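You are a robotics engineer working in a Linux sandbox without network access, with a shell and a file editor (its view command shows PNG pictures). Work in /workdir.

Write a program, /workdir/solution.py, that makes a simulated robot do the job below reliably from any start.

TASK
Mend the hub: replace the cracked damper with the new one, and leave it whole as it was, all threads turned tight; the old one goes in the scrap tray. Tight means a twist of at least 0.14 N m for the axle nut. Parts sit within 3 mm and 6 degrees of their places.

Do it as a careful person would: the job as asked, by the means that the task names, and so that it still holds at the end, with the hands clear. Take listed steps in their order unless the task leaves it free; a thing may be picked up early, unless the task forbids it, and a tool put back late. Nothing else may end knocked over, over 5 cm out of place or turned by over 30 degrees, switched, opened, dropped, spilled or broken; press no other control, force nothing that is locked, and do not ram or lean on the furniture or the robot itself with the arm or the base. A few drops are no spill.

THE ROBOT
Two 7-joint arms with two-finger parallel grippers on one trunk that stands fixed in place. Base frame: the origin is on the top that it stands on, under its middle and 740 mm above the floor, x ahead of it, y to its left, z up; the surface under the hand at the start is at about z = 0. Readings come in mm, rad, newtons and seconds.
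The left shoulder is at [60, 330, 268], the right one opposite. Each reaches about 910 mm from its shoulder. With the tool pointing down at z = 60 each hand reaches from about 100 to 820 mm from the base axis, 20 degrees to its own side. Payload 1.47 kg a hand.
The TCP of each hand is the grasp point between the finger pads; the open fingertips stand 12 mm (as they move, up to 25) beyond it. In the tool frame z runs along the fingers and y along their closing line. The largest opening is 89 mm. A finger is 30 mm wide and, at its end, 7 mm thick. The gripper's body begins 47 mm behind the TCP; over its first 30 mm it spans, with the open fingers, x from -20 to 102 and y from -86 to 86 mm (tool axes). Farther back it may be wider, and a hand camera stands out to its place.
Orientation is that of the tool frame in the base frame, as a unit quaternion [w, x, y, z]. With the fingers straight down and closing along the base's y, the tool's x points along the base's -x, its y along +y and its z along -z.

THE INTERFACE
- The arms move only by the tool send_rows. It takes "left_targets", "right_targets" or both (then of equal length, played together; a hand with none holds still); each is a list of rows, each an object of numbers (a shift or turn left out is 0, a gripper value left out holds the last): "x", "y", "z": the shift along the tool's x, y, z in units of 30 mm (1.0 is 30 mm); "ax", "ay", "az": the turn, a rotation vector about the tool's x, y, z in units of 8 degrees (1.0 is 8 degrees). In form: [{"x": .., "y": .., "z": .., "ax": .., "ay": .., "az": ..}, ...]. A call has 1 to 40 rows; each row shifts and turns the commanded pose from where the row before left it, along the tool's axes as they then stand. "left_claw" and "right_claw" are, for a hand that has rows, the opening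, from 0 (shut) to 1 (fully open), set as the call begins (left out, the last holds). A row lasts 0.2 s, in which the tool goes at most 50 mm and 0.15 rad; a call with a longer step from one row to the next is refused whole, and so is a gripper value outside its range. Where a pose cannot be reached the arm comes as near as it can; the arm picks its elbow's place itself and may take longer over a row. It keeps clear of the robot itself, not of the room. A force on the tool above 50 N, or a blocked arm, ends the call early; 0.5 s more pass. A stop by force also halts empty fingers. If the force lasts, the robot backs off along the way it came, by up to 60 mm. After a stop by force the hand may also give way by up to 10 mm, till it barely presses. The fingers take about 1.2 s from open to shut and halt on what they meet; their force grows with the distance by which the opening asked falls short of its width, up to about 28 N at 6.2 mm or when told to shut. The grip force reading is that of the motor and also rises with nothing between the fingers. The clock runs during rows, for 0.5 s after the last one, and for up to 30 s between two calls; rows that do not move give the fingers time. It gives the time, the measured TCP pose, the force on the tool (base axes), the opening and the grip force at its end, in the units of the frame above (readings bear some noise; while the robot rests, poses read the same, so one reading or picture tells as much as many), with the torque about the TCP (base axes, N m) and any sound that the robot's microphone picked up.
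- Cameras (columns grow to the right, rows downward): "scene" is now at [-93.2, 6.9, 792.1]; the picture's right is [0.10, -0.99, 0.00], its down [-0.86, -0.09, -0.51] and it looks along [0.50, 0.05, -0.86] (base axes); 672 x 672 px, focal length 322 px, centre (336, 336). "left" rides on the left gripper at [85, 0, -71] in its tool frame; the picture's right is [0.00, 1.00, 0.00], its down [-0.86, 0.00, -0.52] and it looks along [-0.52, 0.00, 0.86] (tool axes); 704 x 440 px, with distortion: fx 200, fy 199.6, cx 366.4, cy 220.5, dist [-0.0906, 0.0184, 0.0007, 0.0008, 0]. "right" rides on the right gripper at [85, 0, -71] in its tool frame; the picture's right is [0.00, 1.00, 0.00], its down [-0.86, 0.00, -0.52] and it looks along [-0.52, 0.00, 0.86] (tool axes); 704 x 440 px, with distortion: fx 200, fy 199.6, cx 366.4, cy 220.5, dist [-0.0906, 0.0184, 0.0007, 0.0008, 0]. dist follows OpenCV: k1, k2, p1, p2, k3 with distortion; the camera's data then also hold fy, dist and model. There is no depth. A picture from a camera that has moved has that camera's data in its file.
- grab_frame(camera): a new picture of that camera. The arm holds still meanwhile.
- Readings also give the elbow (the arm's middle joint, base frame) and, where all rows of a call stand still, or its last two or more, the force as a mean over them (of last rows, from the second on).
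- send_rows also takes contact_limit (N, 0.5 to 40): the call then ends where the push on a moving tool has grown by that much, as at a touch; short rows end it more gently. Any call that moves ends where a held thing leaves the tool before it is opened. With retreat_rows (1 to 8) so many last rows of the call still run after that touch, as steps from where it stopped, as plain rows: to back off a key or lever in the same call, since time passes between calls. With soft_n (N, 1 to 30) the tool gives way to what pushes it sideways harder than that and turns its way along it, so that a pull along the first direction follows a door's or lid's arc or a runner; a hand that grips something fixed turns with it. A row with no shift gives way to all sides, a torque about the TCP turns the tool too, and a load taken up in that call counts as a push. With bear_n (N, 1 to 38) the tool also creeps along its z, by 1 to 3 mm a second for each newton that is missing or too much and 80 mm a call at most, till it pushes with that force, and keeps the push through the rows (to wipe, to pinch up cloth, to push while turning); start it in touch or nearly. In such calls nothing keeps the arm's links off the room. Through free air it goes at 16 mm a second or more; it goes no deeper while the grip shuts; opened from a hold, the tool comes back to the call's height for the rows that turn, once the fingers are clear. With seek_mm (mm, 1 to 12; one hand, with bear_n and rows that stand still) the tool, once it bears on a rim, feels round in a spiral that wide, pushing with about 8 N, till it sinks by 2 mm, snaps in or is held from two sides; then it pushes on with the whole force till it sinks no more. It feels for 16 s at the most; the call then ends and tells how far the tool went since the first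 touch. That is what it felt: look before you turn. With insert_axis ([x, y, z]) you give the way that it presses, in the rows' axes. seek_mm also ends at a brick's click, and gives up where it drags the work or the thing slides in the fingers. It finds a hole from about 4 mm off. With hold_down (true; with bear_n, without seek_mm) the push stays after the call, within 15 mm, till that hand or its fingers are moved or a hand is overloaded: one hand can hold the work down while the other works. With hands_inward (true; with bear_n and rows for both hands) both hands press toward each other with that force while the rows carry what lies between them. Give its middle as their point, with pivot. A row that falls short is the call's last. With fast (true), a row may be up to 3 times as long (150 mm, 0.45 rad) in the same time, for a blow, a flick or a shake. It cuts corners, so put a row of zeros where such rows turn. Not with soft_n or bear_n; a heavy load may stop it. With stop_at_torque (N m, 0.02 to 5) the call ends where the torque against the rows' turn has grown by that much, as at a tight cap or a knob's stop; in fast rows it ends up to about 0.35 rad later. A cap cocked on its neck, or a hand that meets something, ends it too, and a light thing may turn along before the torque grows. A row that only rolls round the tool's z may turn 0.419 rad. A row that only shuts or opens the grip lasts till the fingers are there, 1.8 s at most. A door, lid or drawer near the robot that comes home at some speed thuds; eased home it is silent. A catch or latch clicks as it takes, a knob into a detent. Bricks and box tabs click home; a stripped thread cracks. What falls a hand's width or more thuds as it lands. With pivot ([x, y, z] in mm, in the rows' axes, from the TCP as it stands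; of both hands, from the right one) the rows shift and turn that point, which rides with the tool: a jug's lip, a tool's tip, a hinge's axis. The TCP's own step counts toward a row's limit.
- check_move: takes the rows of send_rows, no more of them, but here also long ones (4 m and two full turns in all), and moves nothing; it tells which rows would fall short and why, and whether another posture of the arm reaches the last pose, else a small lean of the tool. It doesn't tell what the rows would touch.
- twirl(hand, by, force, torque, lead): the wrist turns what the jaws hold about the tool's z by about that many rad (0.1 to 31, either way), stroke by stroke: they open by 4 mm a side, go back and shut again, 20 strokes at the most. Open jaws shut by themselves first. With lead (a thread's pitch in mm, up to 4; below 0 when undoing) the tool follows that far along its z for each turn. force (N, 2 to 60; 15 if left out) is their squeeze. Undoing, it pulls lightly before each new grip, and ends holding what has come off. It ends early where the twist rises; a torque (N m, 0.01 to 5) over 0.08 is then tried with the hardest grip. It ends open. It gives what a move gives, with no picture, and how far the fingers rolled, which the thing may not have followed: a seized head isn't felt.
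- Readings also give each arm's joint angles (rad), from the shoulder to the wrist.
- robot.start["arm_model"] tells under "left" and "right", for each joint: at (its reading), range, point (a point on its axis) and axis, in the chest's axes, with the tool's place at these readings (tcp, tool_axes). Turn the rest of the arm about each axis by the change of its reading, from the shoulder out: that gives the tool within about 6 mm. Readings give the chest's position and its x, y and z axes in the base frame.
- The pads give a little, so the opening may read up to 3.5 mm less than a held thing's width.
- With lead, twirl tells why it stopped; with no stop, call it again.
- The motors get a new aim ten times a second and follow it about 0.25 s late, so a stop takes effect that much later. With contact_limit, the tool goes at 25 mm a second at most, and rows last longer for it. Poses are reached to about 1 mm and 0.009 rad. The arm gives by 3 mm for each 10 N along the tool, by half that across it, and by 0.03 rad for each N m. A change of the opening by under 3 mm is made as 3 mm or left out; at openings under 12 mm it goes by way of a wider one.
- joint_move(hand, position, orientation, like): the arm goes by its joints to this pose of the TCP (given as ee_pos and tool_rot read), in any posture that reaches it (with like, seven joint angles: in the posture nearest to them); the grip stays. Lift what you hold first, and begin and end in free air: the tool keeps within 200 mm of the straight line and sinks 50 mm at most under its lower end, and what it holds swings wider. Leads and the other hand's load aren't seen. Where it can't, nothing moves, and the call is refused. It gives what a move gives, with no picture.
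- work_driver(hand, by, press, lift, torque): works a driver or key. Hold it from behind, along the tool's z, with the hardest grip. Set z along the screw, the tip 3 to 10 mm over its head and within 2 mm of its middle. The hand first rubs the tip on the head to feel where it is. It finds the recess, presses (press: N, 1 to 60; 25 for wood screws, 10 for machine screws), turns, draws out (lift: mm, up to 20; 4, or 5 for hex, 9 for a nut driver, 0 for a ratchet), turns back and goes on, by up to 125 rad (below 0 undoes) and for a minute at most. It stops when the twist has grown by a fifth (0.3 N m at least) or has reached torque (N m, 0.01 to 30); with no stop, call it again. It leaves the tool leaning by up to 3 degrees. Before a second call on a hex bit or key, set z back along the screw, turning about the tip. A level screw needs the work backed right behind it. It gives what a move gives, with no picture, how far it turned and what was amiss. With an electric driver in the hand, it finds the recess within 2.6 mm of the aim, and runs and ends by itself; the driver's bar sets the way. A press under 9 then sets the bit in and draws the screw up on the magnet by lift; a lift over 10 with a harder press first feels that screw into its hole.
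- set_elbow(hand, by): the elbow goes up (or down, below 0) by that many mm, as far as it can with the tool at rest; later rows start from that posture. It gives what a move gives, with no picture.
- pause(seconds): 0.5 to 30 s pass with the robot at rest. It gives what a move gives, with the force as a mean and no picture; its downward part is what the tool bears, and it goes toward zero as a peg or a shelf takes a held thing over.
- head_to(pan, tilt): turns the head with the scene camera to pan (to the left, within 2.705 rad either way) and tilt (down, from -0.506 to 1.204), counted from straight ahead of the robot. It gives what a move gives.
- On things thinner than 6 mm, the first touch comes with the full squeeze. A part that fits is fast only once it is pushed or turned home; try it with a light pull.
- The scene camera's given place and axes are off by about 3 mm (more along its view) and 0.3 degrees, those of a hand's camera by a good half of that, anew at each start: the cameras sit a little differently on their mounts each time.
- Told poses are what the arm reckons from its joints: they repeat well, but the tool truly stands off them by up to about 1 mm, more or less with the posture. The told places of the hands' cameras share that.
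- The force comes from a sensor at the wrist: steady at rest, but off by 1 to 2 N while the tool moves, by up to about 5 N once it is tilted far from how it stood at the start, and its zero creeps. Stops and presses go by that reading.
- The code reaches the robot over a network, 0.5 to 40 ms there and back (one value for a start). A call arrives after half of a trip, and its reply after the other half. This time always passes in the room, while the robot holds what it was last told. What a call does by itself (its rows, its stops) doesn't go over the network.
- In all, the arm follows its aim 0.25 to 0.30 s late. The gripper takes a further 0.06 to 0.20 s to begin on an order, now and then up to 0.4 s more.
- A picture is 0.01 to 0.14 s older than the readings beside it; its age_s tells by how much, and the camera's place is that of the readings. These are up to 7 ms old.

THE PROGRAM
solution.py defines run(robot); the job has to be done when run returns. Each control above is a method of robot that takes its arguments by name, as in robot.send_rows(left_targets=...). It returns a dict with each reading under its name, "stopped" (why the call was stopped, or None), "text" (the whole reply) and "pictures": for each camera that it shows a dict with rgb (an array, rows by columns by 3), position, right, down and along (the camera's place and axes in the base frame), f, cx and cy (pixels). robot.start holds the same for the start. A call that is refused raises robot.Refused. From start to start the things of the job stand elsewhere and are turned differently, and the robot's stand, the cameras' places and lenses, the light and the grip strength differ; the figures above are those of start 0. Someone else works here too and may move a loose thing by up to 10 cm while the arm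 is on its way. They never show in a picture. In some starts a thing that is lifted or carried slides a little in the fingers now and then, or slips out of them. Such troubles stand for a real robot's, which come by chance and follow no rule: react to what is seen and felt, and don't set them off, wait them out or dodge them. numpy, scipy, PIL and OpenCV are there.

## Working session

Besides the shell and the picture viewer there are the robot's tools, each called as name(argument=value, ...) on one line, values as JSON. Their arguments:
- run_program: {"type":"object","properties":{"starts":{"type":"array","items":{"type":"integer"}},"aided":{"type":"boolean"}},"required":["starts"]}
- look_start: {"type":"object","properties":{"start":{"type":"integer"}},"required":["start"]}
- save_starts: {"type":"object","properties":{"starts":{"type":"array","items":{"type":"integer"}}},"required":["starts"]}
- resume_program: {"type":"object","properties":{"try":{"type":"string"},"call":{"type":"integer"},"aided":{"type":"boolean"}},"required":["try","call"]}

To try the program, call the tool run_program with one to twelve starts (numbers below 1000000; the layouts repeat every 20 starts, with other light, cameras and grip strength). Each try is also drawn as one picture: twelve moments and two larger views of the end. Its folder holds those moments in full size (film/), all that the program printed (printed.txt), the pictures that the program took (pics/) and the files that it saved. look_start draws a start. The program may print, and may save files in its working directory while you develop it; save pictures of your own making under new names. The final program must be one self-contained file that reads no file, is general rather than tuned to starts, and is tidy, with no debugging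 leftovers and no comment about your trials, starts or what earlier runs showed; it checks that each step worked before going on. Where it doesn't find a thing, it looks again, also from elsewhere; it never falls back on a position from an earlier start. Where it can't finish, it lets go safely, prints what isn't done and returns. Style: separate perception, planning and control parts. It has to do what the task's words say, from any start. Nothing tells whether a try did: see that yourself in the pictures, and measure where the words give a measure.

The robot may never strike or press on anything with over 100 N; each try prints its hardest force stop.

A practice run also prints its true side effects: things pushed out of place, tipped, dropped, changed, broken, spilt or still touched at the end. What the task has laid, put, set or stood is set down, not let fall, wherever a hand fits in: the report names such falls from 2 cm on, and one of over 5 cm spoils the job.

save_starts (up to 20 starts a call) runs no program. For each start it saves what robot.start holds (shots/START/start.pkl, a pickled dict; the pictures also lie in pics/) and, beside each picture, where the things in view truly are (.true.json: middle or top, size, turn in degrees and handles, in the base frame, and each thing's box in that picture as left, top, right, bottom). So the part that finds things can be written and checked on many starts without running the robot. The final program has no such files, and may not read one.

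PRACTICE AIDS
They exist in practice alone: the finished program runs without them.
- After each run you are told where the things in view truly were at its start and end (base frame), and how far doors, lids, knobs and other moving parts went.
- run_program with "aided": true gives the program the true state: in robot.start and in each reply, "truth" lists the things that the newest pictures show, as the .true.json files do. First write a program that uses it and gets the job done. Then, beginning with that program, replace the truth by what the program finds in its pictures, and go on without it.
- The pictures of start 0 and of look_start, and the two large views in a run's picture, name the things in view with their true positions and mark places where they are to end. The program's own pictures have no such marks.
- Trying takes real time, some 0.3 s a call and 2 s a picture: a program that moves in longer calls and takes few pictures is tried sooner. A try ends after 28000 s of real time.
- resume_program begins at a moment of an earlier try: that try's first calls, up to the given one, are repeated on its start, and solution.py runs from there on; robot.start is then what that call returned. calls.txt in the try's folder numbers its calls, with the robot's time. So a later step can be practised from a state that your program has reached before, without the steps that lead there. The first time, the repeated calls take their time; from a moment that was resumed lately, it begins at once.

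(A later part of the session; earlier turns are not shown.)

```bash
cd /workdir && cat src/50_control.py
```

```text
# ======================================================================================
# Control
# ======================================================================================

HOVER = 45.0


class Mishap(Exception):
    """A step went wrong in a way that another try may put right."""


class Slip(Mishap):
    """A part has left the fingers."""

    def __init__(self, part, pose):
        super().__init__(f"the {part.name} slipped out of the fingers")
        self.part, self.pose = part, pose


class Stuck(Exception):
    """The job cannot go on."""


class Link:
    """The robot, with its newest readings."""

    def __init__(self, robot):
        self.robot = robot
        self.readings = dict(robot.start)

    def call(self, control, **arguments):
        """Runs a control, and returns why it stopped or None."""
        try:
            self.readings.update(getattr(self.robot, control)(**arguments))
        except self.robot.Refused as refusal:
            raise Mishap(f"the robot refused a call: {refusal}") from refusal
        return self.readings["stopped"]


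@dataclass
class Load:
    """A part in the fingers, with its pose in the tool frame."""
    part: Part
    grip: Grip
    pose: np.ndarray


def rows_between(start, goal, pace):
    """The rows of a straight move in steps of at most pace."""
    way, rotation = np.split(step_between(start, goal), 2)
    count = math.ceil(max(np.linalg.norm(way) / pace, np.linalg.norm(rotation) / 8.0) - 1e-3)
    steps = [small_move([0, 0, 0, *rotation * k / count])[:3, :3].T @ way / count for k in range(count)]
    return [dict(zip(("x", "y", "z", "ax", "ay", "az"), np.r_[step / 30.0, rotation / count / 8.0].tolist()))
            for step in steps]


class Hand:
    """One arm with its gripper and camera."""

    def __init__(self, link, side):
        self.link, self.side = link, side
        model = link.readings["arm_model"][side]
        self.shoulder = np.add(model["point"][0], link.readings["chest position"])
        self.roll_sense = -np.sign(np.dot(model["axis"][6], model["tool_axes"][2]))
        self.bias, self.mount, self.cast = np.eye(4), np.eye(4), np.zeros(2)
        self.load = None
        self.aim = self.pose

    def reading(self, name):
        return np.array(self.link.readings[f"{self.side}_{name}"], float)

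    @property
    def pose(self):
        pose = shift(*self.reading("ee_pos"))
        pose[:3, :3] = Rotation.from_quat(np.roll(self.reading("tool_rot"), -1)).as_matrix()
        return self.bias @ pose

    @property
    def width(self):
        return float(self.reading("gripper_width"))

    @property
    def twist(self):
        """How far the last joint has turned the hand to the left, seen from above."""
        return self.roll_sense * math.degrees(self.reading("joint angles")[6])

    @property
    def rest_pose(self):
        outward = np.sign(self.shoulder[1])
        return hand_down(self.shoulder[0] + 260, self.shoulder[1] + 70 * outward, 330, -45 * outward)

    def correct(self, bias, mount, cast):
        self.aim = bias @ inverse(self.bias) @ self.aim
        self.bias, self.mount, self.cast = bias, mount, cast

    def look(self):
        picture = self.link.robot.grab_frame(camera=self.side)["pictures"][self.side]
        return View(picture, self.bias, self.mount, [(hand_shape(self.width), self.pose)], self.cast)

    def send(self, rows, opening=None, **options):
        if opening is not None:
            options[f"{self.side}_claw"] = min(opening / FULL_OPENING, 1.0)
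        stopped = self.link.call("send_rows", **{f"{self.side}_targets": rows}, **options)
        if self.load and (self.width < 0.7 * self.load.grip.width or "left the tool" in (stopped or "")):
            load, self.load, self.aim = self.load, None, self.pose
            self.set_opening(load.grip.opening)
            raise Slip(load.part, self.pose @ load.pose)
        return stopped

    def move(self, *legs, pace=45.0, opening=None, **options):
        """Goes through each leg's poses, with a halt after each leg. Returns whether a touch stopped it."""
        rows, goal = [], self.aim
        for leg in legs:
            before = len(rows)
            for pose in leg if isinstance(leg, list) else [leg]:
                rows, goal = rows + rows_between(goal, pose, pace), pose
            rows += [{}] * (len(rows) > before)
        rows, stopped = rows[:-1] or [{}], None
        while rows and not stopped:
            rows, stopped = rows[40:], self.send(rows[:40], opening, **options)
        error = step_between(goal, self.pose)
        arrived = not stopped and np.abs(error).max() < 6
        self.aim = goal @ small_move(0.25 * error) if arrived else self.pose
        if not arrived and not (stopped and "contact_limit" in options):
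            raise Mishap(f"the {self.side} hand did not get to its goal: {stopped or 'out of reach'}")
        return bool(stopped)

    def set_opening(self, opening):
        self.send([{}], opening)

    def let_go(self, opening):
        """Opens the fingers and draws them back."""
        self.load = None
        self.set_opening(opening)
        self.move(backed(self.aim, HOVER), pace=15)

    def raise_elbow(self):
        """Brings an elbow that has swung outward back up, clear of the room."""
        if abs(self.reading("elbow")[1]) > abs(self.shoulder[1]) + 120:
            self.link.call("set_elbow", hand=self.side, by=200)
            self.aim = self.pose

    def seek(self):
        """Presses the held part on, feeling round for its fit."""
        self.send([{}] * 3, bear_n=8, seek_mm=3)
        self.aim = self.pose

    def twirl(self, by, torque):
        stopped = self.link.call("twirl", hand=self.side, by=by, force=30, torque=torque,
                                 lead=math.copysign(THREAD_PITCH, by))
        self.aim = self.pose
        return stopped or ""
```

```bash
cd /workdir && cat src/60_job.py
```

```text
LOOKOUT = 225.0
TIGHT_TORQUE = 0.25
NUDGES = [upright(x, y, 0, angle) for x, y, angle
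          in ((0, 0, 0), (0.8, 0, 0), (-0.8, 0, 1.5), (0, 0, -1.5), (0, 1, 3), (0, -1, -3))]


class Worker:
    """Finds parts, takes them and puts them down. Each skill checks its result, and raises Mishap where it failed."""

    def __init__(self, robot):
        link = Link(robot)
        self.hands = [Hand(link, side) for side in ("right", "left")]
        self.bench = None

    def attempt(self, action, tries=7):
        """Runs an action till it goes well. After a mishap the hands are emptied and the hub is looked at again."""
        for count in range(tries):
            try:
                if count and self.bench:
                    self.set_down()
                    self.see_hub(self.look_down(self.bench.hub, back=85))
                return action()
            except Mishap as mishap:
                print(f"Mishap: {mishap}.")
                if isinstance(mishap, Slip):
                    self.bench.lose(mishap.part, mishap.pose)
        raise Stuck("too many mishaps")

    # ---- moving about

    def travel(self, hand, goal, opening=None):
        """Takes a hand to a pose over all that is in the way, after the other hand has made room."""
        for other in self.hands:
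            if other is not hand and apart(other.pose, other.rest_pose) > 30 and apart(goal, hand.rest_pose) > 30:
                self.travel(other, other.rest_pose)
        hand.raise_elbow()
        points = np.vstack([hand_points(width) for width in (hand.width, opening or hand.width)])
        if hand.load:
            points, opening = np.vstack([points, apply(hand.load.pose, hand.load.part.shape.corners[::3])]), None
        obstacles = self.bench.obstacles() if self.bench else []
        hand.move(*route(hand, goal, points, obstacles), pace=32.0 if hand.load else 45.0, opening=opening)

    def withdraw(self):
        self.set_down()
        for hand in self.hands:
            self.travel(hand, hand.rest_pose)

    # ---- looking

    def survey(self):
        """Finds the hub, and learns from views all round it how each camera sits on its hand and tints what it sees."""
        carrier = self.find_sprocket()
        shoulders = [hand.shoulder for hand in self.hands]
        self.bench = Bench(raised(carrier, -carrier[2, 3]), shoulders)
        for hand in reversed(self.hands):
            views, facing = [], bearing(hand.shoulder, carrier)
            for turned, back, height in ((0, 0, 300), (110, 0, 215), (0, 85, 215), (-110, 0, 215), (0, 0, 215)):
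                self.travel(hand, hand_down(*carrier[:2, 3], height, facing + turned) @ shift(-back), FULL_OPENING)
                views.append(hand.look())
            screens = self.bench.things([CARRIER])
            mount, seen = calibrate(views, carrier, screens)
            if min(match(view, CARRIER.shape, seen, screens) for view in views) < FAIR_MATCH:
                raise Mishap(f"the {hand.side} camera does not show the sprocket clearly")
            if hand is self.hands[-1]:
                carrier = upright(*seen[:2, 3], CARRIER.seat, heading(seen))
                self.bench = Bench(raised(carrier, -CARRIER.seat), shoulders)
            hand.correct(shift(*(carrier - seen)[:3, 3]), mount,
                         np.median([tint(view, CARRIER.shape, seen, screens) + view.cast for view in views], axis=0))

    def find_sprocket(self):
        right, left = self.hands
        for hand, y in ((right, None), (left, None), (right, -130), (right, -330), (left, 100), (left, 300)):
            if y is not None:
                self.travel(hand, hand_down(300, y, 340, bearing(hand.shoulder, shift(300, y))))
            pose = find(hand.look(), CARRIER, shift(330, hand.pose[1, 3] / 2, CARRIER.seat), 330)
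            if pose is not None:
                return upright(*pose[:3, 3], wrap(heading(pose), 90))
        raise Stuck("the hub is not to be seen")

    def look_down(self, target, back=40.0):
        """A view of a place from high above it. A hand with a load keeps the field to itself."""
        loaded = [hand for hand in self.hands if hand.load]
        hand, tool = viewpoint(loaded or self.hands, target, LOOKOUT + 40 * len(loaded), back, self.bench.obstacles())
        self.travel(hand, tool, FULL_OPENING)
        return hand.look()

    def see_hub(self, view, screens=()):
        """Notes where the hub stands, if the view shows it well."""
        bench = self.bench
        hub = hub_pose(view, bench.hub, bench.covered, [*bench.things([HUB, CARRIER] if bench.covered else [HUB]), *screens])
        if hub is not None:
            bench.move_hub(hub)

    def search(self, part):
        """Looks for a missing part from above, first where it was and then all over the board."""
        bench, near, inspected = self.bench, self.bench.missing[part], []
        spots = [bench.board @ shift(x, y) for x in (-30, 170) for y in (-310, -110, 110, 310)]
        for spot in [near, *sorted(spots, key=lambda spot: apart(spot, near))]:
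            view = self.look_down(spot)
            if part in bench.disturbed:
                pose = self.follow_up(part, suspects(view, part, bench.landings(part, spot), bench.things()), inspected)
            else:
                pose = find(view, part, shift(*spot[:2, 3], BOARD_TOP), 220, bench.things(), count=10)
            if pose is not None:
                return bench.note(part, pose)
        if part in bench.disturbed or not part.grips:
            raise Stuck(f"the {part.name} is not to be seen")
        bench.disturbed.add(part)
        self.search(part)

    def follow_up(self, part, leads, inspected):
        """Looks closely at each suspect from three sides, and at no place more than twice. Returns a pose or None."""
        while leads:
            suspect = leads[0]
            leads = [other for other in leads if apart(other, suspect) > 20]
            if sum(apart(other, suspect) < 20 for other in inspected) < 2:
                inspected.append(suspect)
                hand, tools = close_viewpoints(self.hands, self.bench, part, suspect)
                views = []
                for tool in tools:
                    self.travel(hand, tool, FULL_OPENING)
                    views.append(hand.look())
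                pose = locate(views, part, suspect, self.bench.things()) if len(views) > 1 else None
                if pose is not None:
                    return pose
        return None

    def see_again(self, view, part, screens=()):
        """Notes where a part now is. Returns how far that is from its last place: infinite if it is missing."""
        bench = self.bench
        seated = bench.seated(bench.places[part])
        if seated:
            self.see_hub(view, screens)
        expected, screens = bench.places[part], [*bench.things([part]), *screens]
        pose = confirm(view, part, expected, screens) if seated else find(view, part, expected, 30, screens, count=4)
        if pose is None:
            bench.lose(part, expected)
            return math.inf
        bench.note(part, pose)
        return gap_between(part, expected, pose)

    # ---- taking

    def bring(self, part, goals, host=None):
        """Takes a part from wherever it is to one of the poses that goals() lists, on or in host."""
        for _ in range(6):
            plan = self.approach(part, goals)
            self.take(part, plan)
            if plan.goals is goals:
                return self.put(plan.hand, goals, host)
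            self.put(plan.hand, plan.goals)
        raise Stuck(f"the {part.name} cannot be set upright")

    def approach(self, part, goals):
        """Brings a hand close over a part that lies still, ready to take it. Returns the plan."""
        bench = self.bench
        for _ in range(8):
            if part in bench.missing:
                self.search(part)
            plan = (plan_carry(self.hands, part.grips, bench.places[part], goals, bench.obstacles([part]))
                    or plan_relay(self.hands, bench, part))
            if plan is None:
                bench.disturb(part)
                raise Mishap(f"there is no room to take the {part.name}")
            hand = plan.hand
            self.travel(hand, backed(bench.places[part] @ plan.grip.tool, HOVER), plan.grip.opening)
            if self.see_again(hand.look(), part) < 8:
                hand.move(backed(bench.places[part] @ plan.grip.tool, HOVER - 8))
                if self.see_again(hand.look(), part) < 1.5:
                    return plan
        raise Mishap(f"the {part.name} does not stay in its place")

    def reach_down(self, part, plan):
        """Brings the open fingers round the part. From here on it counts as disturbed, till it is seen at rest again."""
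        hand, tool = plan.hand, self.bench.places[part] @ plan.grip.tool
        self.bench.disturb(part)
        hand.move(tool, pace=5, contact_limit=6)
        if np.linalg.norm(step_between(tool, hand.pose)[:3]) > 2.5:
            hand.move(backed(tool, HOVER))
            raise Mishap(f"the fingers met something on the way down to the {part.name}")

    def take(self, part, plan):
        hand, grip, start = plan.hand, plan.grip, self.bench.places[part]
        self.reach_down(part, plan)
        if part is NUT and self.bench.on_axle(start):
            self.unscrew(hand)
            held = inverse(grip.tool)
        else:
            hand.set_opening(0)
            held = inverse(hand.pose) @ start
            held[1, 3] = inverse(grip.tool)[1, 3]
        if not -4 < hand.width - grip.width < 6:
            hand.let_go(grip.opening)
            raise Mishap(f"the fingers did not close well on the {part.name}")
        hand.load = Load(part, grip, held)
        hand.move(raised(hand.aim, self.bench.clearance(part, start) + 12), pace=8)

    # ---- putting

    def put(self, hand, goals, host=None):
        """Sets the held part down at one of the poses that goals() lists. Unless it may have toppled, looks that it is there."""
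        bench, part, grip = self.bench, hand.load.part, hand.load.grip
        for nudge in NUDGES:
            goal = self.line_up(hand, goals, host)
            if self.lower(hand, goal @ nudge):
                break
        else:
            raise Mishap(f"the {part.name} does not go into its place")
        bench.lose(part, goal)
        hand.let_go(grip.opening)
        if not grip.slack:
            bench.note(part, goal)
            if self.see_again(hand.look(), part) > 10:
                bench.disturb(part)
                raise Mishap(f"the {part.name} does not lie as it was put")
            bench.disturbed.discard(part)

    def set_down(self):
        """Lays what the hands hold on a free place, just as it hangs."""
        for hand in self.hands:
            if hand.load:
                load = hand.load
                load.grip, hanging = replace(load.grip, slack=SLACK), hand.pose @ load.pose
                self.put(hand, spare_places(self.bench, load.part, shift(*-hanging[:3, 3]) @ hanging))

    def line_up(self, hand, goals, host):
        """Brings the held part over its easiest goal, and looks at both again. Returns the goal."""
        bench, load = self.bench, hand.load
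        for _ in range(5):
            if host in bench.missing:
                self.search(host)
            cost, goal = easiest_goal(hand, load.grip, hand.pose, load.pose, goals(), bench.obstacles())
            if cost == math.inf:
                raise Mishap(f"the {load.part.name} cannot be put down as it is held")
            self.travel(hand, raised(goal, bench.clearance(load.part, goal) + 16 + load.grip.slack) @ inverse(load.pose))
            if load.grip.slack:
                return goal
            view = hand.look()
            held = held_pose(view, load.part, hand.pose, load.pose, bench.things())
            load.pose = load.pose if held is None else held
            screens = [(load.part.shape, hand.pose @ load.pose)]
            if bench.seated(goal):
                self.see_hub(view, screens)
            if host is None or self.see_again(view, host, screens) < 5:
                return min(goals(), key=lambda pose: np.linalg.norm(step_between(goal, pose)))
        raise Mishap(f"the {host.name} does not stay in its place")

    def lower(self, hand, goal):
        """Lowers the held part till it touches. Returns whether it is home; if not, it is lifted again."""
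        bench, load = self.bench, hand.load
        tool = goal @ inverse(load.pose)
        clear = raised(tool, bench.clearance(load.part, goal) + 6 + load.grip.slack)
        hand.move(clear)
        hand.move(raised(tool, -8), pace=3, contact_limit=load.part.weight + 4)
        for _ in range(3):
            if bench.on_axle(goal) and hand.pose[2, 3] > tool[2, 3] + 2:
                hand.seek()
        if hand.pose[2, 3] < tool[2, 3] + (4 if bench.seated(goal) else 10 + load.grip.slack):
            return True
        hand.move(raised(hand.aim, clear[2, 3] + 10 - hand.aim[2, 3]), pace=8)
        return False

    # ---- the nut

    def square_up(self, hand):
        """With open fingers: back onto the axle's line, and round by whole flats to give the wrist room."""
        hand.set_opening(NUT.grips[0].opening)
        hand.move([hand_down(*self.bench.hub[:2, 3], hand.pose[2, 3], heading(hand.pose) - share * 60 * round(hand.twist / 60))
                   for share in (0.5, 1.0)])

    def unscrew(self, hand):
        for _ in range(8):
            if "come off" in hand.twirl(-12.0, 1.0):
                return
            self.square_up(hand)
        hand.let_go(NUT.grips[0].opening)
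        raise Mishap("the nut does not come off")

    def screw_down(self, hand):
        """Turns the nut on. Returns whether its twist rose to the tight torque."""
        for _ in range(5):
            if "torque asked" in hand.twirl(14.0, TIGHT_TORQUE):
                return True
            self.square_up(hand)
        return False


class Repair(Worker):
    """The steps of the job. Each may be begun again after a mishap."""

    def __init__(self, robot):
        super().__init__(robot)
        self.pocket = None

    def steps(self):
        return [("find the hub", self.survey),
                *((f"take off the {part.name}", partial(self.park, part)) for part in (NUT, WASHER, COLLAR, CARRIER)),
                ("find the cracked damper", self.find_cracked),
                ("put the cracked damper in the tray", self.scrap),
                ("fit the new damper", self.fit_damper),
                *((f"refit the {part.name}", partial(self.refit, part)) for part in (CARRIER, COLLAR, WASHER)),
                ("refit and tighten the axle nut", self.tighten),
                ("check that the cracked damper is still in the tray", self.check_tray)]

    def park(self, part):
        bench = self.bench
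        if part is WASHER:
            self.bring(part, lambda: all_round(raised(bench.places[REST], REST.height)), host=REST)
        else:
            self.bring(part, lambda: all_round(bench.free_spot(part, PARKING[part]), 360 if part is CARRIER else 30))

    def find_cracked(self):
        bench = self.bench
        for back in (85, 40, 120):
            view = self.look_down(bench.hub, back)
            self.see_hub(view)
            self.pocket = cracked_pocket(view, bench.hub)
            if self.pocket is not None:
                bench.full_pockets = [pocket for pocket in POCKETS if pocket is not self.pocket]
                return bench.note(OLD_DAMPER, bench.hub @ self.pocket)
        raise Stuck("no damper looks cracked")

    def scrap(self):
        bench = self.bench
        for part in (NEW_DAMPER, TRAY):
            if part in bench.missing:
                self.search(part)
        self.bring(OLD_DAMPER, lambda: [bench.places[TRAY] @ upright(0, 0, TRAY_FLOOR, angle) for angle in (90, 270)], host=TRAY)

    def fit_damper(self):
        self.bring(NEW_DAMPER, lambda: [self.bench.hub @ self.pocket])

    def refit(self, part):
        self.bring(part, lambda: all_round(self.bench.seat(part), 90 if part is CARRIER else 30))

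    def tighten(self):
        bench = self.bench
        self.bring(NUT, lambda: all_round(raised(bench.hub, THREAD_START)))
        plan = self.approach(NUT, lambda: [bench.places[NUT]])
        hand = plan.hand
        self.reach_down(NUT, plan)
        tight = self.screw_down(hand) and hand.pose[2, 3] < (bench.seat(NUT) @ plan.grip.tool)[2, 3] + 3.5
        hand.let_go(plan.grip.opening)
        bench.note(NUT, bench.seat(NUT))
        if not tight or self.see_again(hand.look(), NUT) == math.inf:
            bench.disturb(NUT)
            raise Mishap("the nut has not come tight on its seat")

    def check_tray(self):
        bench = self.bench
        if OLD_DAMPER in bench.missing or self.see_again(self.look_down(bench.places[OLD_DAMPER]), OLD_DAMPER) > 10:
            bench.disturb(OLD_DAMPER)
            bench.lose(TRAY, bench.last_seen(TRAY))
            self.scrap()


def run(robot):
    repair = Repair(robot)
    steps = [*repair.steps(), ("take the hands away", repair.withdraw)]
    try:
        while steps:
            repair.attempt(steps[0][1])
            steps.pop(0)
    except Stuck as trouble:
        print(f"Stopped: {trouble}. Not done: {'; '.join(name for name, _ in steps)}.")
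        with suppress(Stuck):
            repair.attempt(repair.withdraw, tries=3)
```

```bash
cd /workdir && ls runs | sed 's/_start.*//' | sort | uniq -c | tr '\n' ' '; echo; grep -l "left the tool" runs/0{0,1}[0-8]_*/*.txt 2>/dev/null | head -40; cat dev/debug.py | head -120
```

```text
      1 002       1 003       1 004       1 005       1 006       1 007       1 008       1 009       1 010       1 011       6 012      12 013       1 014       1 015       1 016       1 017       2 018      12 019 
runs/006_start0/log.txt
runs/012_start12/log.txt
runs/013_start10/log.txt
runs/013_start10/printed.txt
runs/013_start2/log.txt
runs/018_start12/log.txt


# ---------------- development logging (not part of the final file)
import pickle as _pickle, builtins as _b, time as _time, traceback as _tb
_LOG = open('log.txt', 'w'); _S = {'n': 0, 'link': None, 'truth': [], 'calls': 0}
_TN = {'axle nut': 'axle nut', 'washer': 'axle washer', 'collar': 'axle collar', 'sprocket carrier': 'sprocket carrier',
       'new damper': 'damper', 'cracked damper': 'cracked damper', 'scrap tray': 'scrap tray'}
def _log(*a):
    c = _S['link'].readings['clock'] if _S['link'] else 0
    _b.print(f'[{c:.0f}]', *a, file=_LOG); _LOG.flush()
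def print(*a):
    _b.print(*a); _log('PRINT', *a)
def _ps(p): return 'None' if p is None else f'({p[0,3]:.1f},{p[1,3]:.1f},{p[2,3]:.1f} h{heading(p):.1f} t{min(tilt(p),180-tilt(p)):.1f})'
def _truth(part, near):
    ts = [t for t in _S['truth'] if t['name'] == _TN.get(part.name) and 'centre' in t]
    if not ts: return ''
    t = min(ts, key=lambda t: np.linalg.norm(np.array(t['centre']) - near[:3, 3]))
    return f"TRUE {t['centre'][0]:.0f},{t['centre'][1]:.0f},{t['foot_top_z'][0]:.0f}/{t['centre'][2]:.0f} h{t['yaw']:.0f} t{t['tilt']}"
_call0 = Link.call
def _call(self, control, **a):
    _S['link'] = self; _S['calls'] += 1; r = _call0(self, control, **a); R = self.readings
    side = a.get('hand') or ('left' if 'left_targets' in a else 'right')
    extra = [l for l in R['text'].split('\n') if not l.startswith(('left_', 'right_', 'chest', 'head', 'clock', 'stopped in row', 'stops so far', 'left joints', 'right joints', 'truth'))]
    q = Rotation.from_quat(np.roll(R[side + '_tool_rot'], -1)).as_matrix(); p = shift(*R[side + '_ee_pos']); p[:3, :3] = q
    _log('   .', control[:5], side[0], len(a.get(side + '_targets', [])), {k: v for k, v in a.items() if 'targets' not in k and k != 'hand'} or '', _ps(p), 'F', R[side + '_contact_force'], 'Tz', R[side + '_torque'][2],
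         'w', R[side + '_gripper_width'], 'j7', round(R[side + '_joint angles'][6], 1), 'elb', [round(v) for v in R[side + '_elbow']], ('STOP ' + r[:90]) if r else '', [e[:100] for e in extra] or '')
    return r
Link.call = _call
def _look(self):
    r = self.link.robot.grab_frame(camera=self.side); pic = r['pictures'][self.side]; _S['n'] += 1; _S['calls'] += 1; _S['truth'] = r.get('truth', [])
    _pickle.dump(dict(picture=pic, bias=self.bias, mount=self.mount, cast=self.cast, width=self.width, tool=self.pose, truth=_S['truth'], side=self.side,
                      load=self.load and (self.load.part.name, self.load.pose)), open(f"v{_S['n']:03d}.pkl", 'wb'))
    _log('look', _S['n'], self.side, _ps(self.pose))
    return View(pic, self.bias, self.mount, [(hand_shape(self.width), self.pose)], self.cast)
Hand.look = _look
_find0 = find
def find(view, part, centre, half, screens=(), *a, **k):
    p = _find0(view, part, centre, half, screens, *a, **k)
    if not (_S.get('quiet') and p is None): _log('find', part.name, 'near', _ps(centre), half, '->', _ps(p), '' if p is None else f'm {match(view, part.shape, p, screens):.2f} tint {tint(view, part.shape, p, screens).round(2)}', _truth(part, centre if p is None else p))
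    return p
_conf0 = confirm
def confirm(view, part, seat, screens):
    p = _conf0(view, part, seat, screens)
    _log('confirm', part.name, 'near', _ps(seat), '->', _ps(p), f'm {match(view, part.shape, seat if p is None else p, screens):.2f} tint {tint(view, part.shape, seat if p is None else p, screens).round(2)}', _truth(part, seat))
    return p
_held0 = held_pose
def held_pose(view, part, tool, held, screens):
    p = _held0(view, part, tool, held, screens); q = None if p is None else tool @ p
    _log('held', part.name, 'exp', _ps(tool @ held), '->', _ps(q), '' if p is None else f'm {match(view, part.shape, q, screens):.2f}', _truth(part, tool @ held))
    return p
_hub0 = hub_pose
def hub_pose(view, hub, covered, screens):
    p = _hub0(view, hub, covered, screens)
    _log('hub', covered, _ps(p), '' if p is None else f'm {match(view, CARRIER.shape if covered else HUB, raised(p, 92 * covered), screens):.2f}',
         [(t['centre'][:2], t['yaw']) for t in _S['truth'] if t['name'] == 'wheel hub' and 'centre' in t])
    return p
_cal0 = calibrate
def calibrate(views, carrier, screens):
    m, p = _cal0(views, carrier, screens)
    _log('calib', m[:3, 3].round(2), np.degrees(cv2.Rodrigues(m[:3, :3])[0].ravel()).round(2), _ps(p), [round(match(v, CARRIER.shape, p, screens), 2) for v in views], _truth(CARRIER, p))
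    return m, p
_sus0 = suspects
def suspects(view, part, fields, screens):
    _S['quiet'] = True; t = _time.process_time(); r = _sus0(view, part, fields, screens); _S['quiet'] = False
    _pickle.dump(dict(part=part.name, fields=fields, view=_S['n'], bench=_bench(_S['job'].bench)), open(f"sus{_S['n']:03d}.pkl", 'wb'))
    _log('suspects', part.name, len(r), [_ps(p) for p in r[:1]], _truth(part, fields[0][0]), f'{_time.process_time() - t:.0f}s'); return r
_loc0 = locate
def locate(views, part, suspect, screens):
    t = _time.process_time(); p = _loc0(views, part, suspect, screens)
    _pickle.dump(dict(part=part.name, suspect=suspect, views=list(range(_S['n'] - len(views) + 1, _S['n'] + 1)), bench=_bench(_S['job'].bench), result=p), open(f"loc{_S['n']:03d}.pkl", 'wb'))
    _log('locate', part.name, _ps(p), '' if p is None else f'mid {part.middle(p).round(1)} up {p[2, :3].round(2)} tilt {tilt(p):.0f} m {merit(views, part, p, screens):.2f}', _truth(part, suspect), f'{_time.process_time() - t:.0f}s'); return p
def _bench(b):
    return dict(hub=b.hub, places={p.name: q for p, q in b.places.items()}, full=[i for i, p in enumerate(POCKETS) if any(p is q for q in b.full_pockets)])
_plan0 = plan_carry
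def plan_carry(hands, grips, start, goals, obstacles):
    p = _plan0(hands, grips, start, goals, obstacles)
    _log('plan', _ps(start), None if p is None else (p.hand.side, _ps(start @ p.grip.tool), p.grip.width, round(p.cost, 2)))
    return p
_steps0 = Repair.steps
_PARTS = {p.name: p for p in (NUT, WASHER, COLLAR, CARRIER, NEW_DAMPER, OLD_DAMPER, TRAY, REST)}
def _save(job, k):
    b = job.bench
    if b is None: return
    ix = lambda q: [i for i, p in enumerate(POCKETS) if p is q][0]
    _pickle.dump(dict(step=k, board=b.board, hub=b.hub, places={p.name: q for p, q in b.places.items()}, missing={p.name: q for p, q in b.missing.items()},
                      fallen=[p.name for p in b.disturbed], full=[ix(q) for q in b.full_pockets], pocket=None if job.pocket is None else ix(job.pocket),
                      hands=[(h.bias, h.mount, h.aim, h.cast) for h in job.hands], model=job.hands[0].link.readings['arm_model']), open(f"state{_S['calls']:04d}.pkl", 'wb'))
    _log('saved state at call', _S['calls'], 'step', k)
def _load(job, d):
    b = job.bench = Bench(d['board'], [h.shoulder for h in job.hands]); b.hub = d['hub']
    b.places = {_PARTS[n]: q for n, q in d['places'].items()}; b.missing = {_PARTS[n]: q for n, q in d['missing'].items()}
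    b.disturbed = {_PARTS[n] for n in d['fallen']}; b.full_pockets = [POCKETS[i] for i in d['full']]; job.pocket = None if d['pocket'] is None else POCKETS[d['pocket']]
    for h, x in zip(job.hands, d['hands']): h.bias, h.mount, h.aim, h.cast = x
def _steps(self):
    _S['job'] = self; steps = _steps0(self); first = 0
    if _S.get('state'): _load(self, _S['state']); first = _S['state']['step']
    return [(n, (lambda n=n, f=f, k=k: (_S.update(step=k), _log('=====', n), _save(self, k), f()))) for k, (n, f) in enumerate(steps)][first:]
Repair.steps = _steps
_search0 = Worker.search
def _search(self, part):
    if part in self.bench.disturbed and not any(h.load for h in self.hands): _save(self, _S['step'])
    return _search0(self, part)
Worker.search = _search
_run0 = run
def run(robot):
    t = _time.time()
    if 'RESUME' in globals():
        _S['state'] = _pickle.load(open('/workdir/runs/%s/state%04d.pkl' % RESUME, 'rb')); _S['calls'] = RESUME[1]; robot.start['arm_model'] = _S['state']['model']
    try: _run0(robot)
    except BaseException:
        _log(_tb.format_exc()); raise
    finally: _log('real seconds', round(_time.time() - t))
```

```bash
cd /workdir && cat dev/drop.py dev/ed.py dev/rec.sh dev/build.sh; ls dev; df -h /workdir | tail -1
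```

```text
# ---------------- practice only: let parts fall on purpose, to exercise the recovery
import random as _random
_take0, _send0 = Worker.take, Hand.send
_DROP = {'left': None, 'done': {}}
_CHANCE = globals().get('CHANCE', {'axle nut': .55, 'washer': .5, 'collar': .55, 'sprocket carrier': .35, 'new damper': .8, 'cracked damper': .6})
def _take(self, part, plan):
    if 'rng' not in _DROP: _DROP['rng'] = _random.Random(repr(self.hands[0].mount))
    rng, key = _DROP['rng'], (_S['step'], part.name)
    _DROP['left'] = rng.randint(3, 24) if key not in _DROP['done'] and rng.random() < _CHANCE[part.name] else None
    _DROP['done'][key] = True
    return _take0(self, part, plan)
Worker.take = _take
def _send(self, rows, opening=None, **options):
    if self.load and _DROP['left'] is not None:
        if options: _DROP['left'] = None
        elif _DROP['left'] < len(rows):
            k, _DROP['left'] = _DROP['left'], None
            if k: _send0(self, rows[:k])
            load, self.load = self.load, None
            _log('FORCED DROP', load.part.name, _ps(self.pose @ load.pose))
            _send0(self, rows[k:k + 2], load.grip.opening); self.aim = self.pose
            raise Slip(load.part, self.pose @ load.pose)
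        else: _DROP['left'] -= len(rows)
    return _send0(self, rows, opening, **options)
Hand.send = _send
import os; os.chdir('/workdir')
def sub(f, a, b, n=1):
    s=open(f).read(); assert s.count(a)>=1, (f,a); assert n!=1 or s.count(a)==1,(f,a,s.count(a)); open(f,'w').write(s.replace(a,b))
def between(f, a, b, new):
    s=open(f).read(); i=s.index(a); j=s.index(b,i) if b else len(s); open(f,'w').write(s[:i]+new+s[j:])
g,p,v,l,c,j,d=['src/10_geometry.py','src/20_parts.py','src/30_vision.py','src/40_planning.py','src/50_control.py','src/60_job.py','dev/debug.py']
grep -E "FORCED|PRINT|locate|suspects" runs/$1/log.txt | grep -v slipped | sed -E "s/PRINT Mishap: /!! /; s/Not done.*//; s/ +/ /g; s/sprocket //; s/axle //; s/(locate|suspects) [a-z ]*([0-9(N])/\1 \2/" | cut -c1-${2:-170}
cd /workdir && cat src/*.py "$@" > solution.py && python3 -c "import ast;ast.parse(open('solution.py').read())" && wc -l solution.py
base.py
build.sh
debug.py
debug_rec.py
drop.py
e1.py
e10.py
e11.py
e12.py
e2.py
e3.py
e4.py
e5.py
e6.py
e7.py
e8.py
e9.py
ed.py
mont.py
pv.py
rec.sh
sh.sh
shapes0.py
show.sh
t1.py
t10.py
t11.py
t12.py
t13.py
t14.py
t15.py
t16.py
t17.py
t18.py
t19.py
t2.py
t20.py
t21.py
t3.py
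t4.py
t5.py
t6.py
t7.py
t8.py
t9.py
vis.py
/dev/vda        252G  4.3G   77G   6% /
```

```bash
cd /workdir && for f in $(grep -l "left the tool" runs/*/log.txt); do echo == $f; grep -B5 -A0 "left the tool" $f | cut -c1-230 | tail -6; done 2>/dev/null | head -70
```

```text
== runs/006_start0/log.txt
[418.7] l move [333.6  67.6 235. ]: [331.9  69.  231.2] yaw 48.0 t 0.15,-0.06 F [0.1, 0.1, -0.4] Tz 0.02 w 69.9 g 27.1 j7 -1.499  
     T damper [344.0, 77.0, 24.0] -132.0 0 [35.0, 73.0, 24.0]
     T damper [312.0, -133.0, 100.0] -45.0 0 [35.0, 73.0, 24.0]
     T damper [312.0, -77.0, 100.0] 45.0 0 [35.0, 73.0, 24.0]
     T damper [256.0, -77.0, 100.0] 135.0 0 [35.0, 73.0, 24.0]
[420.2] l move [ 245.8 -143.2  235. ]: [296.4 -16.6 231.9] yaw 46.7 t 0.20,-0.17 F [0.0, -0.3, -0.1] Tz 0.03 w 25.3 g 1.1 j7 -1.351 stopped in row 4 (left hand): the held thing left the tool; the comman ['heard: thud']
== runs/009_start0/log.txt
steps 0 2 0 213.0:-0,0,0/0.00 210.5:-0,0,0/0.02 210.2:-0,-1,3/0.00 209.7:-1,-6,8/0.00 209.4:-3,-8,15/0.00
steps 0 -3 0 211.6:0,-0,-0/0.01 211.2:-0,2,2/0.01 210.7:0,4,4/0.02 209.7:-2,4,8/0.01 205.0:-0,8,3/0.01 203.0:-0,8,2/0.00
[502.5] r move [ 284 -105  172]: [ 284.1 -105.5  174.7] yaw 0.1 t -0.11,-0.23 F [-1.7, -1.3, 7.2] Tz 0.01 w 22.0 g 27.9 j7 -1.73  
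[504.1] r claw 0.45: [ 283.9 -105.7  174.7] yaw -0.0 t -0.11,-0.23 F [0.2, -1.1, 0.3] Tz 0.01 w 40.1 g 0.0 j7 -1.731  
     T axle collar [284.0, -106.0, 156.0] -91.0 0 [22.0, 22.0, 18.0]
[512.0] r claw 0: [ 434.3 -205.1   38.7] yaw 0.0 t 0.11,-0.23 F [0.5, -1.1, 1.2] Tz 0.0 w 0.0 g 22.2 j7 -1.977 stopped in row 1 (right hand): the held thing left the tool; the comma 
== runs/012_start12/log.txt
[321] find cracked damper near (205.5,-134.0,88.0 h-135.0 t0.0) 14.0 -> (205.7,-135.6,88.0 h-135.9 t0.0) m 0.54 tint [0.24 0.28] TRUE 206,-133,88 h-135 t0
[322]    . send_ r 1  (195.8,-144.9,159.6 h44.3 t0.3) F [0.5, 0.0, -0.3] Tz 0.0 w 81.2 j7 0.4 elb [17, -521, 492]  
[324]    . send_ r 8 {'contact_limit': 6} (195.6,-144.8,122.7 h44.3 t0.1) F [0.4, 0.0, -0.1] Tz 0.0 w 81.2 j7 0.4 elb [21, -504, 507]  
[326]    . send_ r 1 {'right_claw': 0.0} (195.4,-144.3,123.9 h44.0 t0.3) F [-2.4, 1.5, 2.6] Tz 0.08 w 70.0 j7 0.4 elb [20, -505, 506]  
[328]    . send_ r 5  (195.6,-144.4,160.5 h44.0 t0.4) F [0.7, -0.3, -0.7] Tz -0.01 w 70.0 j7 0.4 elb [19, -520, 493]  
[329]    . send_ r 20  (200.1,-124.0,235.4 h47.5 t0.3) F [0.1, -0.4, -0.5] Tz 0.01 w 30.8 j7 0.4 elb [30, -514, 500] STOP stopped in row 5 (right hand): the held thing left the tool; the commanded pose is now the 
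== runs/013_start10/log.txt
[310]    . send_ r 14  (234.0,-54.9,190.5 h89.8 t0.2) F [-0.2, 0.1, 0.4] Tz 0.01 w 32.7 j7 -0.2 elb [120, -453, 532] STOP stopped in row 5 (right hand): the held thing left the tool; the commanded pose is now the 
[310] PRINT Trying again: the right hand did not get to its goal: stopped in row 5 (right hand): the held thing left the tool; the commanded pose is now the measured one.
[313]    . pause r 0 {'seconds': 2} (234.0,-54.9,190.6 h89.8 t0.1) F [-0.1, 0.2, 0.2] Tz 0.03 w 11.6 j7 -0.2 elb [120, -453, 533]  
[313] look 23 right (234.3,-55.2,190.6 h89.8 t0.1)
[313] after mishap TRUE 233,-56,92 h-90 t0
[314]    . send_ r 2  (233.3,-55.5,279.4 h90.0 t0.2) F [-0.7, -0.1, 0.0] Tz 0.01 w 0.0 j7 -0.2 elb [119, -468, 525] STOP stopped in row 2 (right hand): the held thing left the tool; the commanded pose is now the 
== runs/013_start2/log.txt
[341] confirm cracked damper near (255.9,-233.1,88.0 h-135.1 t0.0) -> (255.9,-233.1,88.0 h-135.1 t0.0) m 0.53 tint [0.28 0.32] TRUE 256,-234,88 h-135 t0
[342]    . send_ l 1  (245.3,-242.8,159.6 h-135.4 t0.2) F [0.0, -0.1, 0.4] Tz -0.01 w 80.8 j7 -1.1 elb [132, 156, 498]  
[344]    . send_ l 8 {'contact_limit': 6} (245.3,-243.0,123.0 h-135.4 t0.2) F [0.2, 0.0, 0.3] Tz 0.01 w 80.8 j7 -1.0 elb [137, 147, 490]  
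[346]    . send_ l 1 {'left_claw': 0.0} (245.7,-243.4,124.1 h-135.0 t0.1) F [0.0, 0.6, 2.7] Tz 0.02 w 70.1 j7 -1.0 elb [136, 148, 491]  
[348]    . send_ l 5  (245.2,-242.3,159.8 h-135.0 t0.1) F [0.1, -0.5, 0.2] Tz 0.0 w 70.1 j7 -1.0 elb [133, 157, 499]  
[352]    . send_ l 22  (364.5,92.9,234.5 h-93.2 t0.1) F [-0.1, -0.3, 0.3] Tz 0.0 w 7.7 j7 -0.9 elb [42, 357, 564] STOP stopped in row 16 (left hand): the held thing left the tool; the commanded pose is now the ['heard: thud']
== runs/018_start12/log.txt
[529] look 54 left (395.2,-149.0,76.6 h-149.6 t0.1)
[529] find axle nut near (394.5,-149.0,12.0 h-29.8 t0.0) 30 -> (395.0,-148.8,12.0 h-29.9 t0.0) m 0.77 tint [0.2  0.63] TRUE 395,-148,12 h90 t0
[532]    . send_ l 8 {'contact_limit': 6} (394.9,-149.4,40.0 h-150.1 t0.1) F [0.1, -0.3, 0.1] Tz 0.0 w 35.7 j7 -1.4 elb [225, 186, 469]  
[533]    . send_ l 1 {'left_claw': 0.0} (394.9,-149.4,40.2 h-150.1 t0.1) F [0.0, -0.1, 0.4] Tz 0.0 w 19.2 j7 -1.4 elb [225, 186, 469]  
[534]    . send_ l 3  (394.6,-149.2,57.2 h-150.1 t0.1) F [0.1, -0.3, -0.3] Tz 0.0 w 19.2 j7 -1.5 elb [221, 191, 476]  
[536]    . send_ l 13  (394.8,-148.1,184.8 h-150.1 t0.1) F [0.1, -0.7, -0.3] Tz 0.01 w 0.0 j7 -1.5 elb [191, 217, 510] STOP stopped in row 5 (left hand): the held thing left the tool; the commanded pose is now the  
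== runs/019_start15/log.txt
[1067] find washer near (318.5,-441.4,12.5 h0.8 t0.0) 30 -> (318.5,-441.1,12.4 h0.7 t0.0) m 0.98 tint [0.07 0.53] TRUE 319,-442,12/13 h-36 t0
[1068]    . send_ r 1  (319.4,-440.2,74.5 h-89.0 t0.1) F [-0.3, 0.2, 0.2] Tz -0.01 w 34.7 j7 1.0 elb [24, -285, 560]  
[1068] look 96 right (319.1,-441.0,74.5 h-89.0 t0.1)
[1068] find washer near (318.5,-441.1,12.4 h0.7 t0.0) 30 -> (318.4,-441.2,12.3 h0.9 t0.0) m 0.98 tint [0.08 0.54] TRUE 319,-442,12/13 h-36 t0
[1070]    . send_ r 8 {'contact_limit': 6} (318.6,-440.6,36.6 h-89.0 t0.2) F [-0.4, 0.2, 0.1] Tz 0.0 w 34.7 j7 1.1 elb [63, -313, 565]  
[1072]    . send_ r 1 {'right_claw': 0.0} (319.0,-440.8,38.4 h-89.0 t0.2) F [-0.6, 0.1, 0.7] Tz -0.01 w 0.0 j7 1.1 elb [61, -312, 565] STOP stopped in row 1 (right hand): the held thing left the tool; the commanded pose is now the
== runs/019_start16/log.txt
[517]    . send_ r 1  (330.7,-501.2,73.4 h-91.1 t0.2) F [-0.1, -0.4, -0.6] Tz 0.01 w 35.3 j7 1.1 elb [51, -331, 566]  
[517] look 49 right (330.7,-502.2,73.4 h-91.1 t0.2)
[517] find washer near (331.0,-502.6,12.2 h-1.5 t0.0) 30 -> (330.8,-502.5,12.1 h-1.5 t0.0) m 0.98 tint [0.07 0.45] TRUE 331,-502,12/13 h-113 t0
[520]    . send_ r 8 {'contact_limit': 6} (331.1,-501.0,36.7 h-91.1 t0.2) F [-0.3, 0.0, 1.1] Tz -0.02 w 35.3 j7 1.0 elb [87, -349, 564]  
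[521]    . send_ r 1 {'right_claw': 0.0} (331.0,-501.4,37.3 h-91.6 t0.1) F [-1.4, -0.8, 1.9] Tz 0.0 w 27.5 j7 1.0 elb [86, -349, 564]  
[522]    . send_ r 3  (331.3,-500.5,48.3 h-91.6 t0.1) F [-0.1, -0.5, -0.3] Tz 0.0 w 0.0 j7 1.1 elb [75, -343, 565] STOP stopped in row 3 (right hand): the held thing left the tool; the commanded pose is now the 
== runs/019_start19/log.txt
[347] look 24 right (327.4,-157.3,192.9 h-60.0 t30.1)
[347] find axle nut near (311.9,-131.0,145.3 h30.0 t0.0) 30 -> (311.7,-131.2,145.1 h30.1 t0.0) m 0.74 tint [0.09 0.5 ] TRUE 311,-130,130/137 h-31 t180
[350]    . send_ r 8 {'contact_limit': 6} (316.8,-141.9,160.6 h-59.9 t30.1) F [0.4, 0.5, -0.3] Tz 0.04 w 35.6 j7 0.9 elb [-2, -295, 557]  
[351]    . send_ r 1 {'right_claw': 0.0} (316.9,-142.4,160.7 h-59.9 t30.1) F [0.5, -0.2, -0.5] Tz 0.03 w 22.1 j7 0.9 elb [-2, -295, 557]  
[353]    . send_ r 5  (316.5,-142.6,198.6 h-59.9 t30.1) F [0.4, 0.4, -1.0] Tz 0.03 w 22.1 j7 0.9 elb [-22, -294, 552]  
[357]    . send_ r 28  (353.9,-179.5,200.2 h-15.1 t3.6) F [0.1, 0.1, -0.1] Tz 0.01 w 0.0 j7 0.5 elb [-59, -290, 538] STOP stopped in row 10 (right hand): the held thing left the tool; the commanded pose is now th ['heard: thud']
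```

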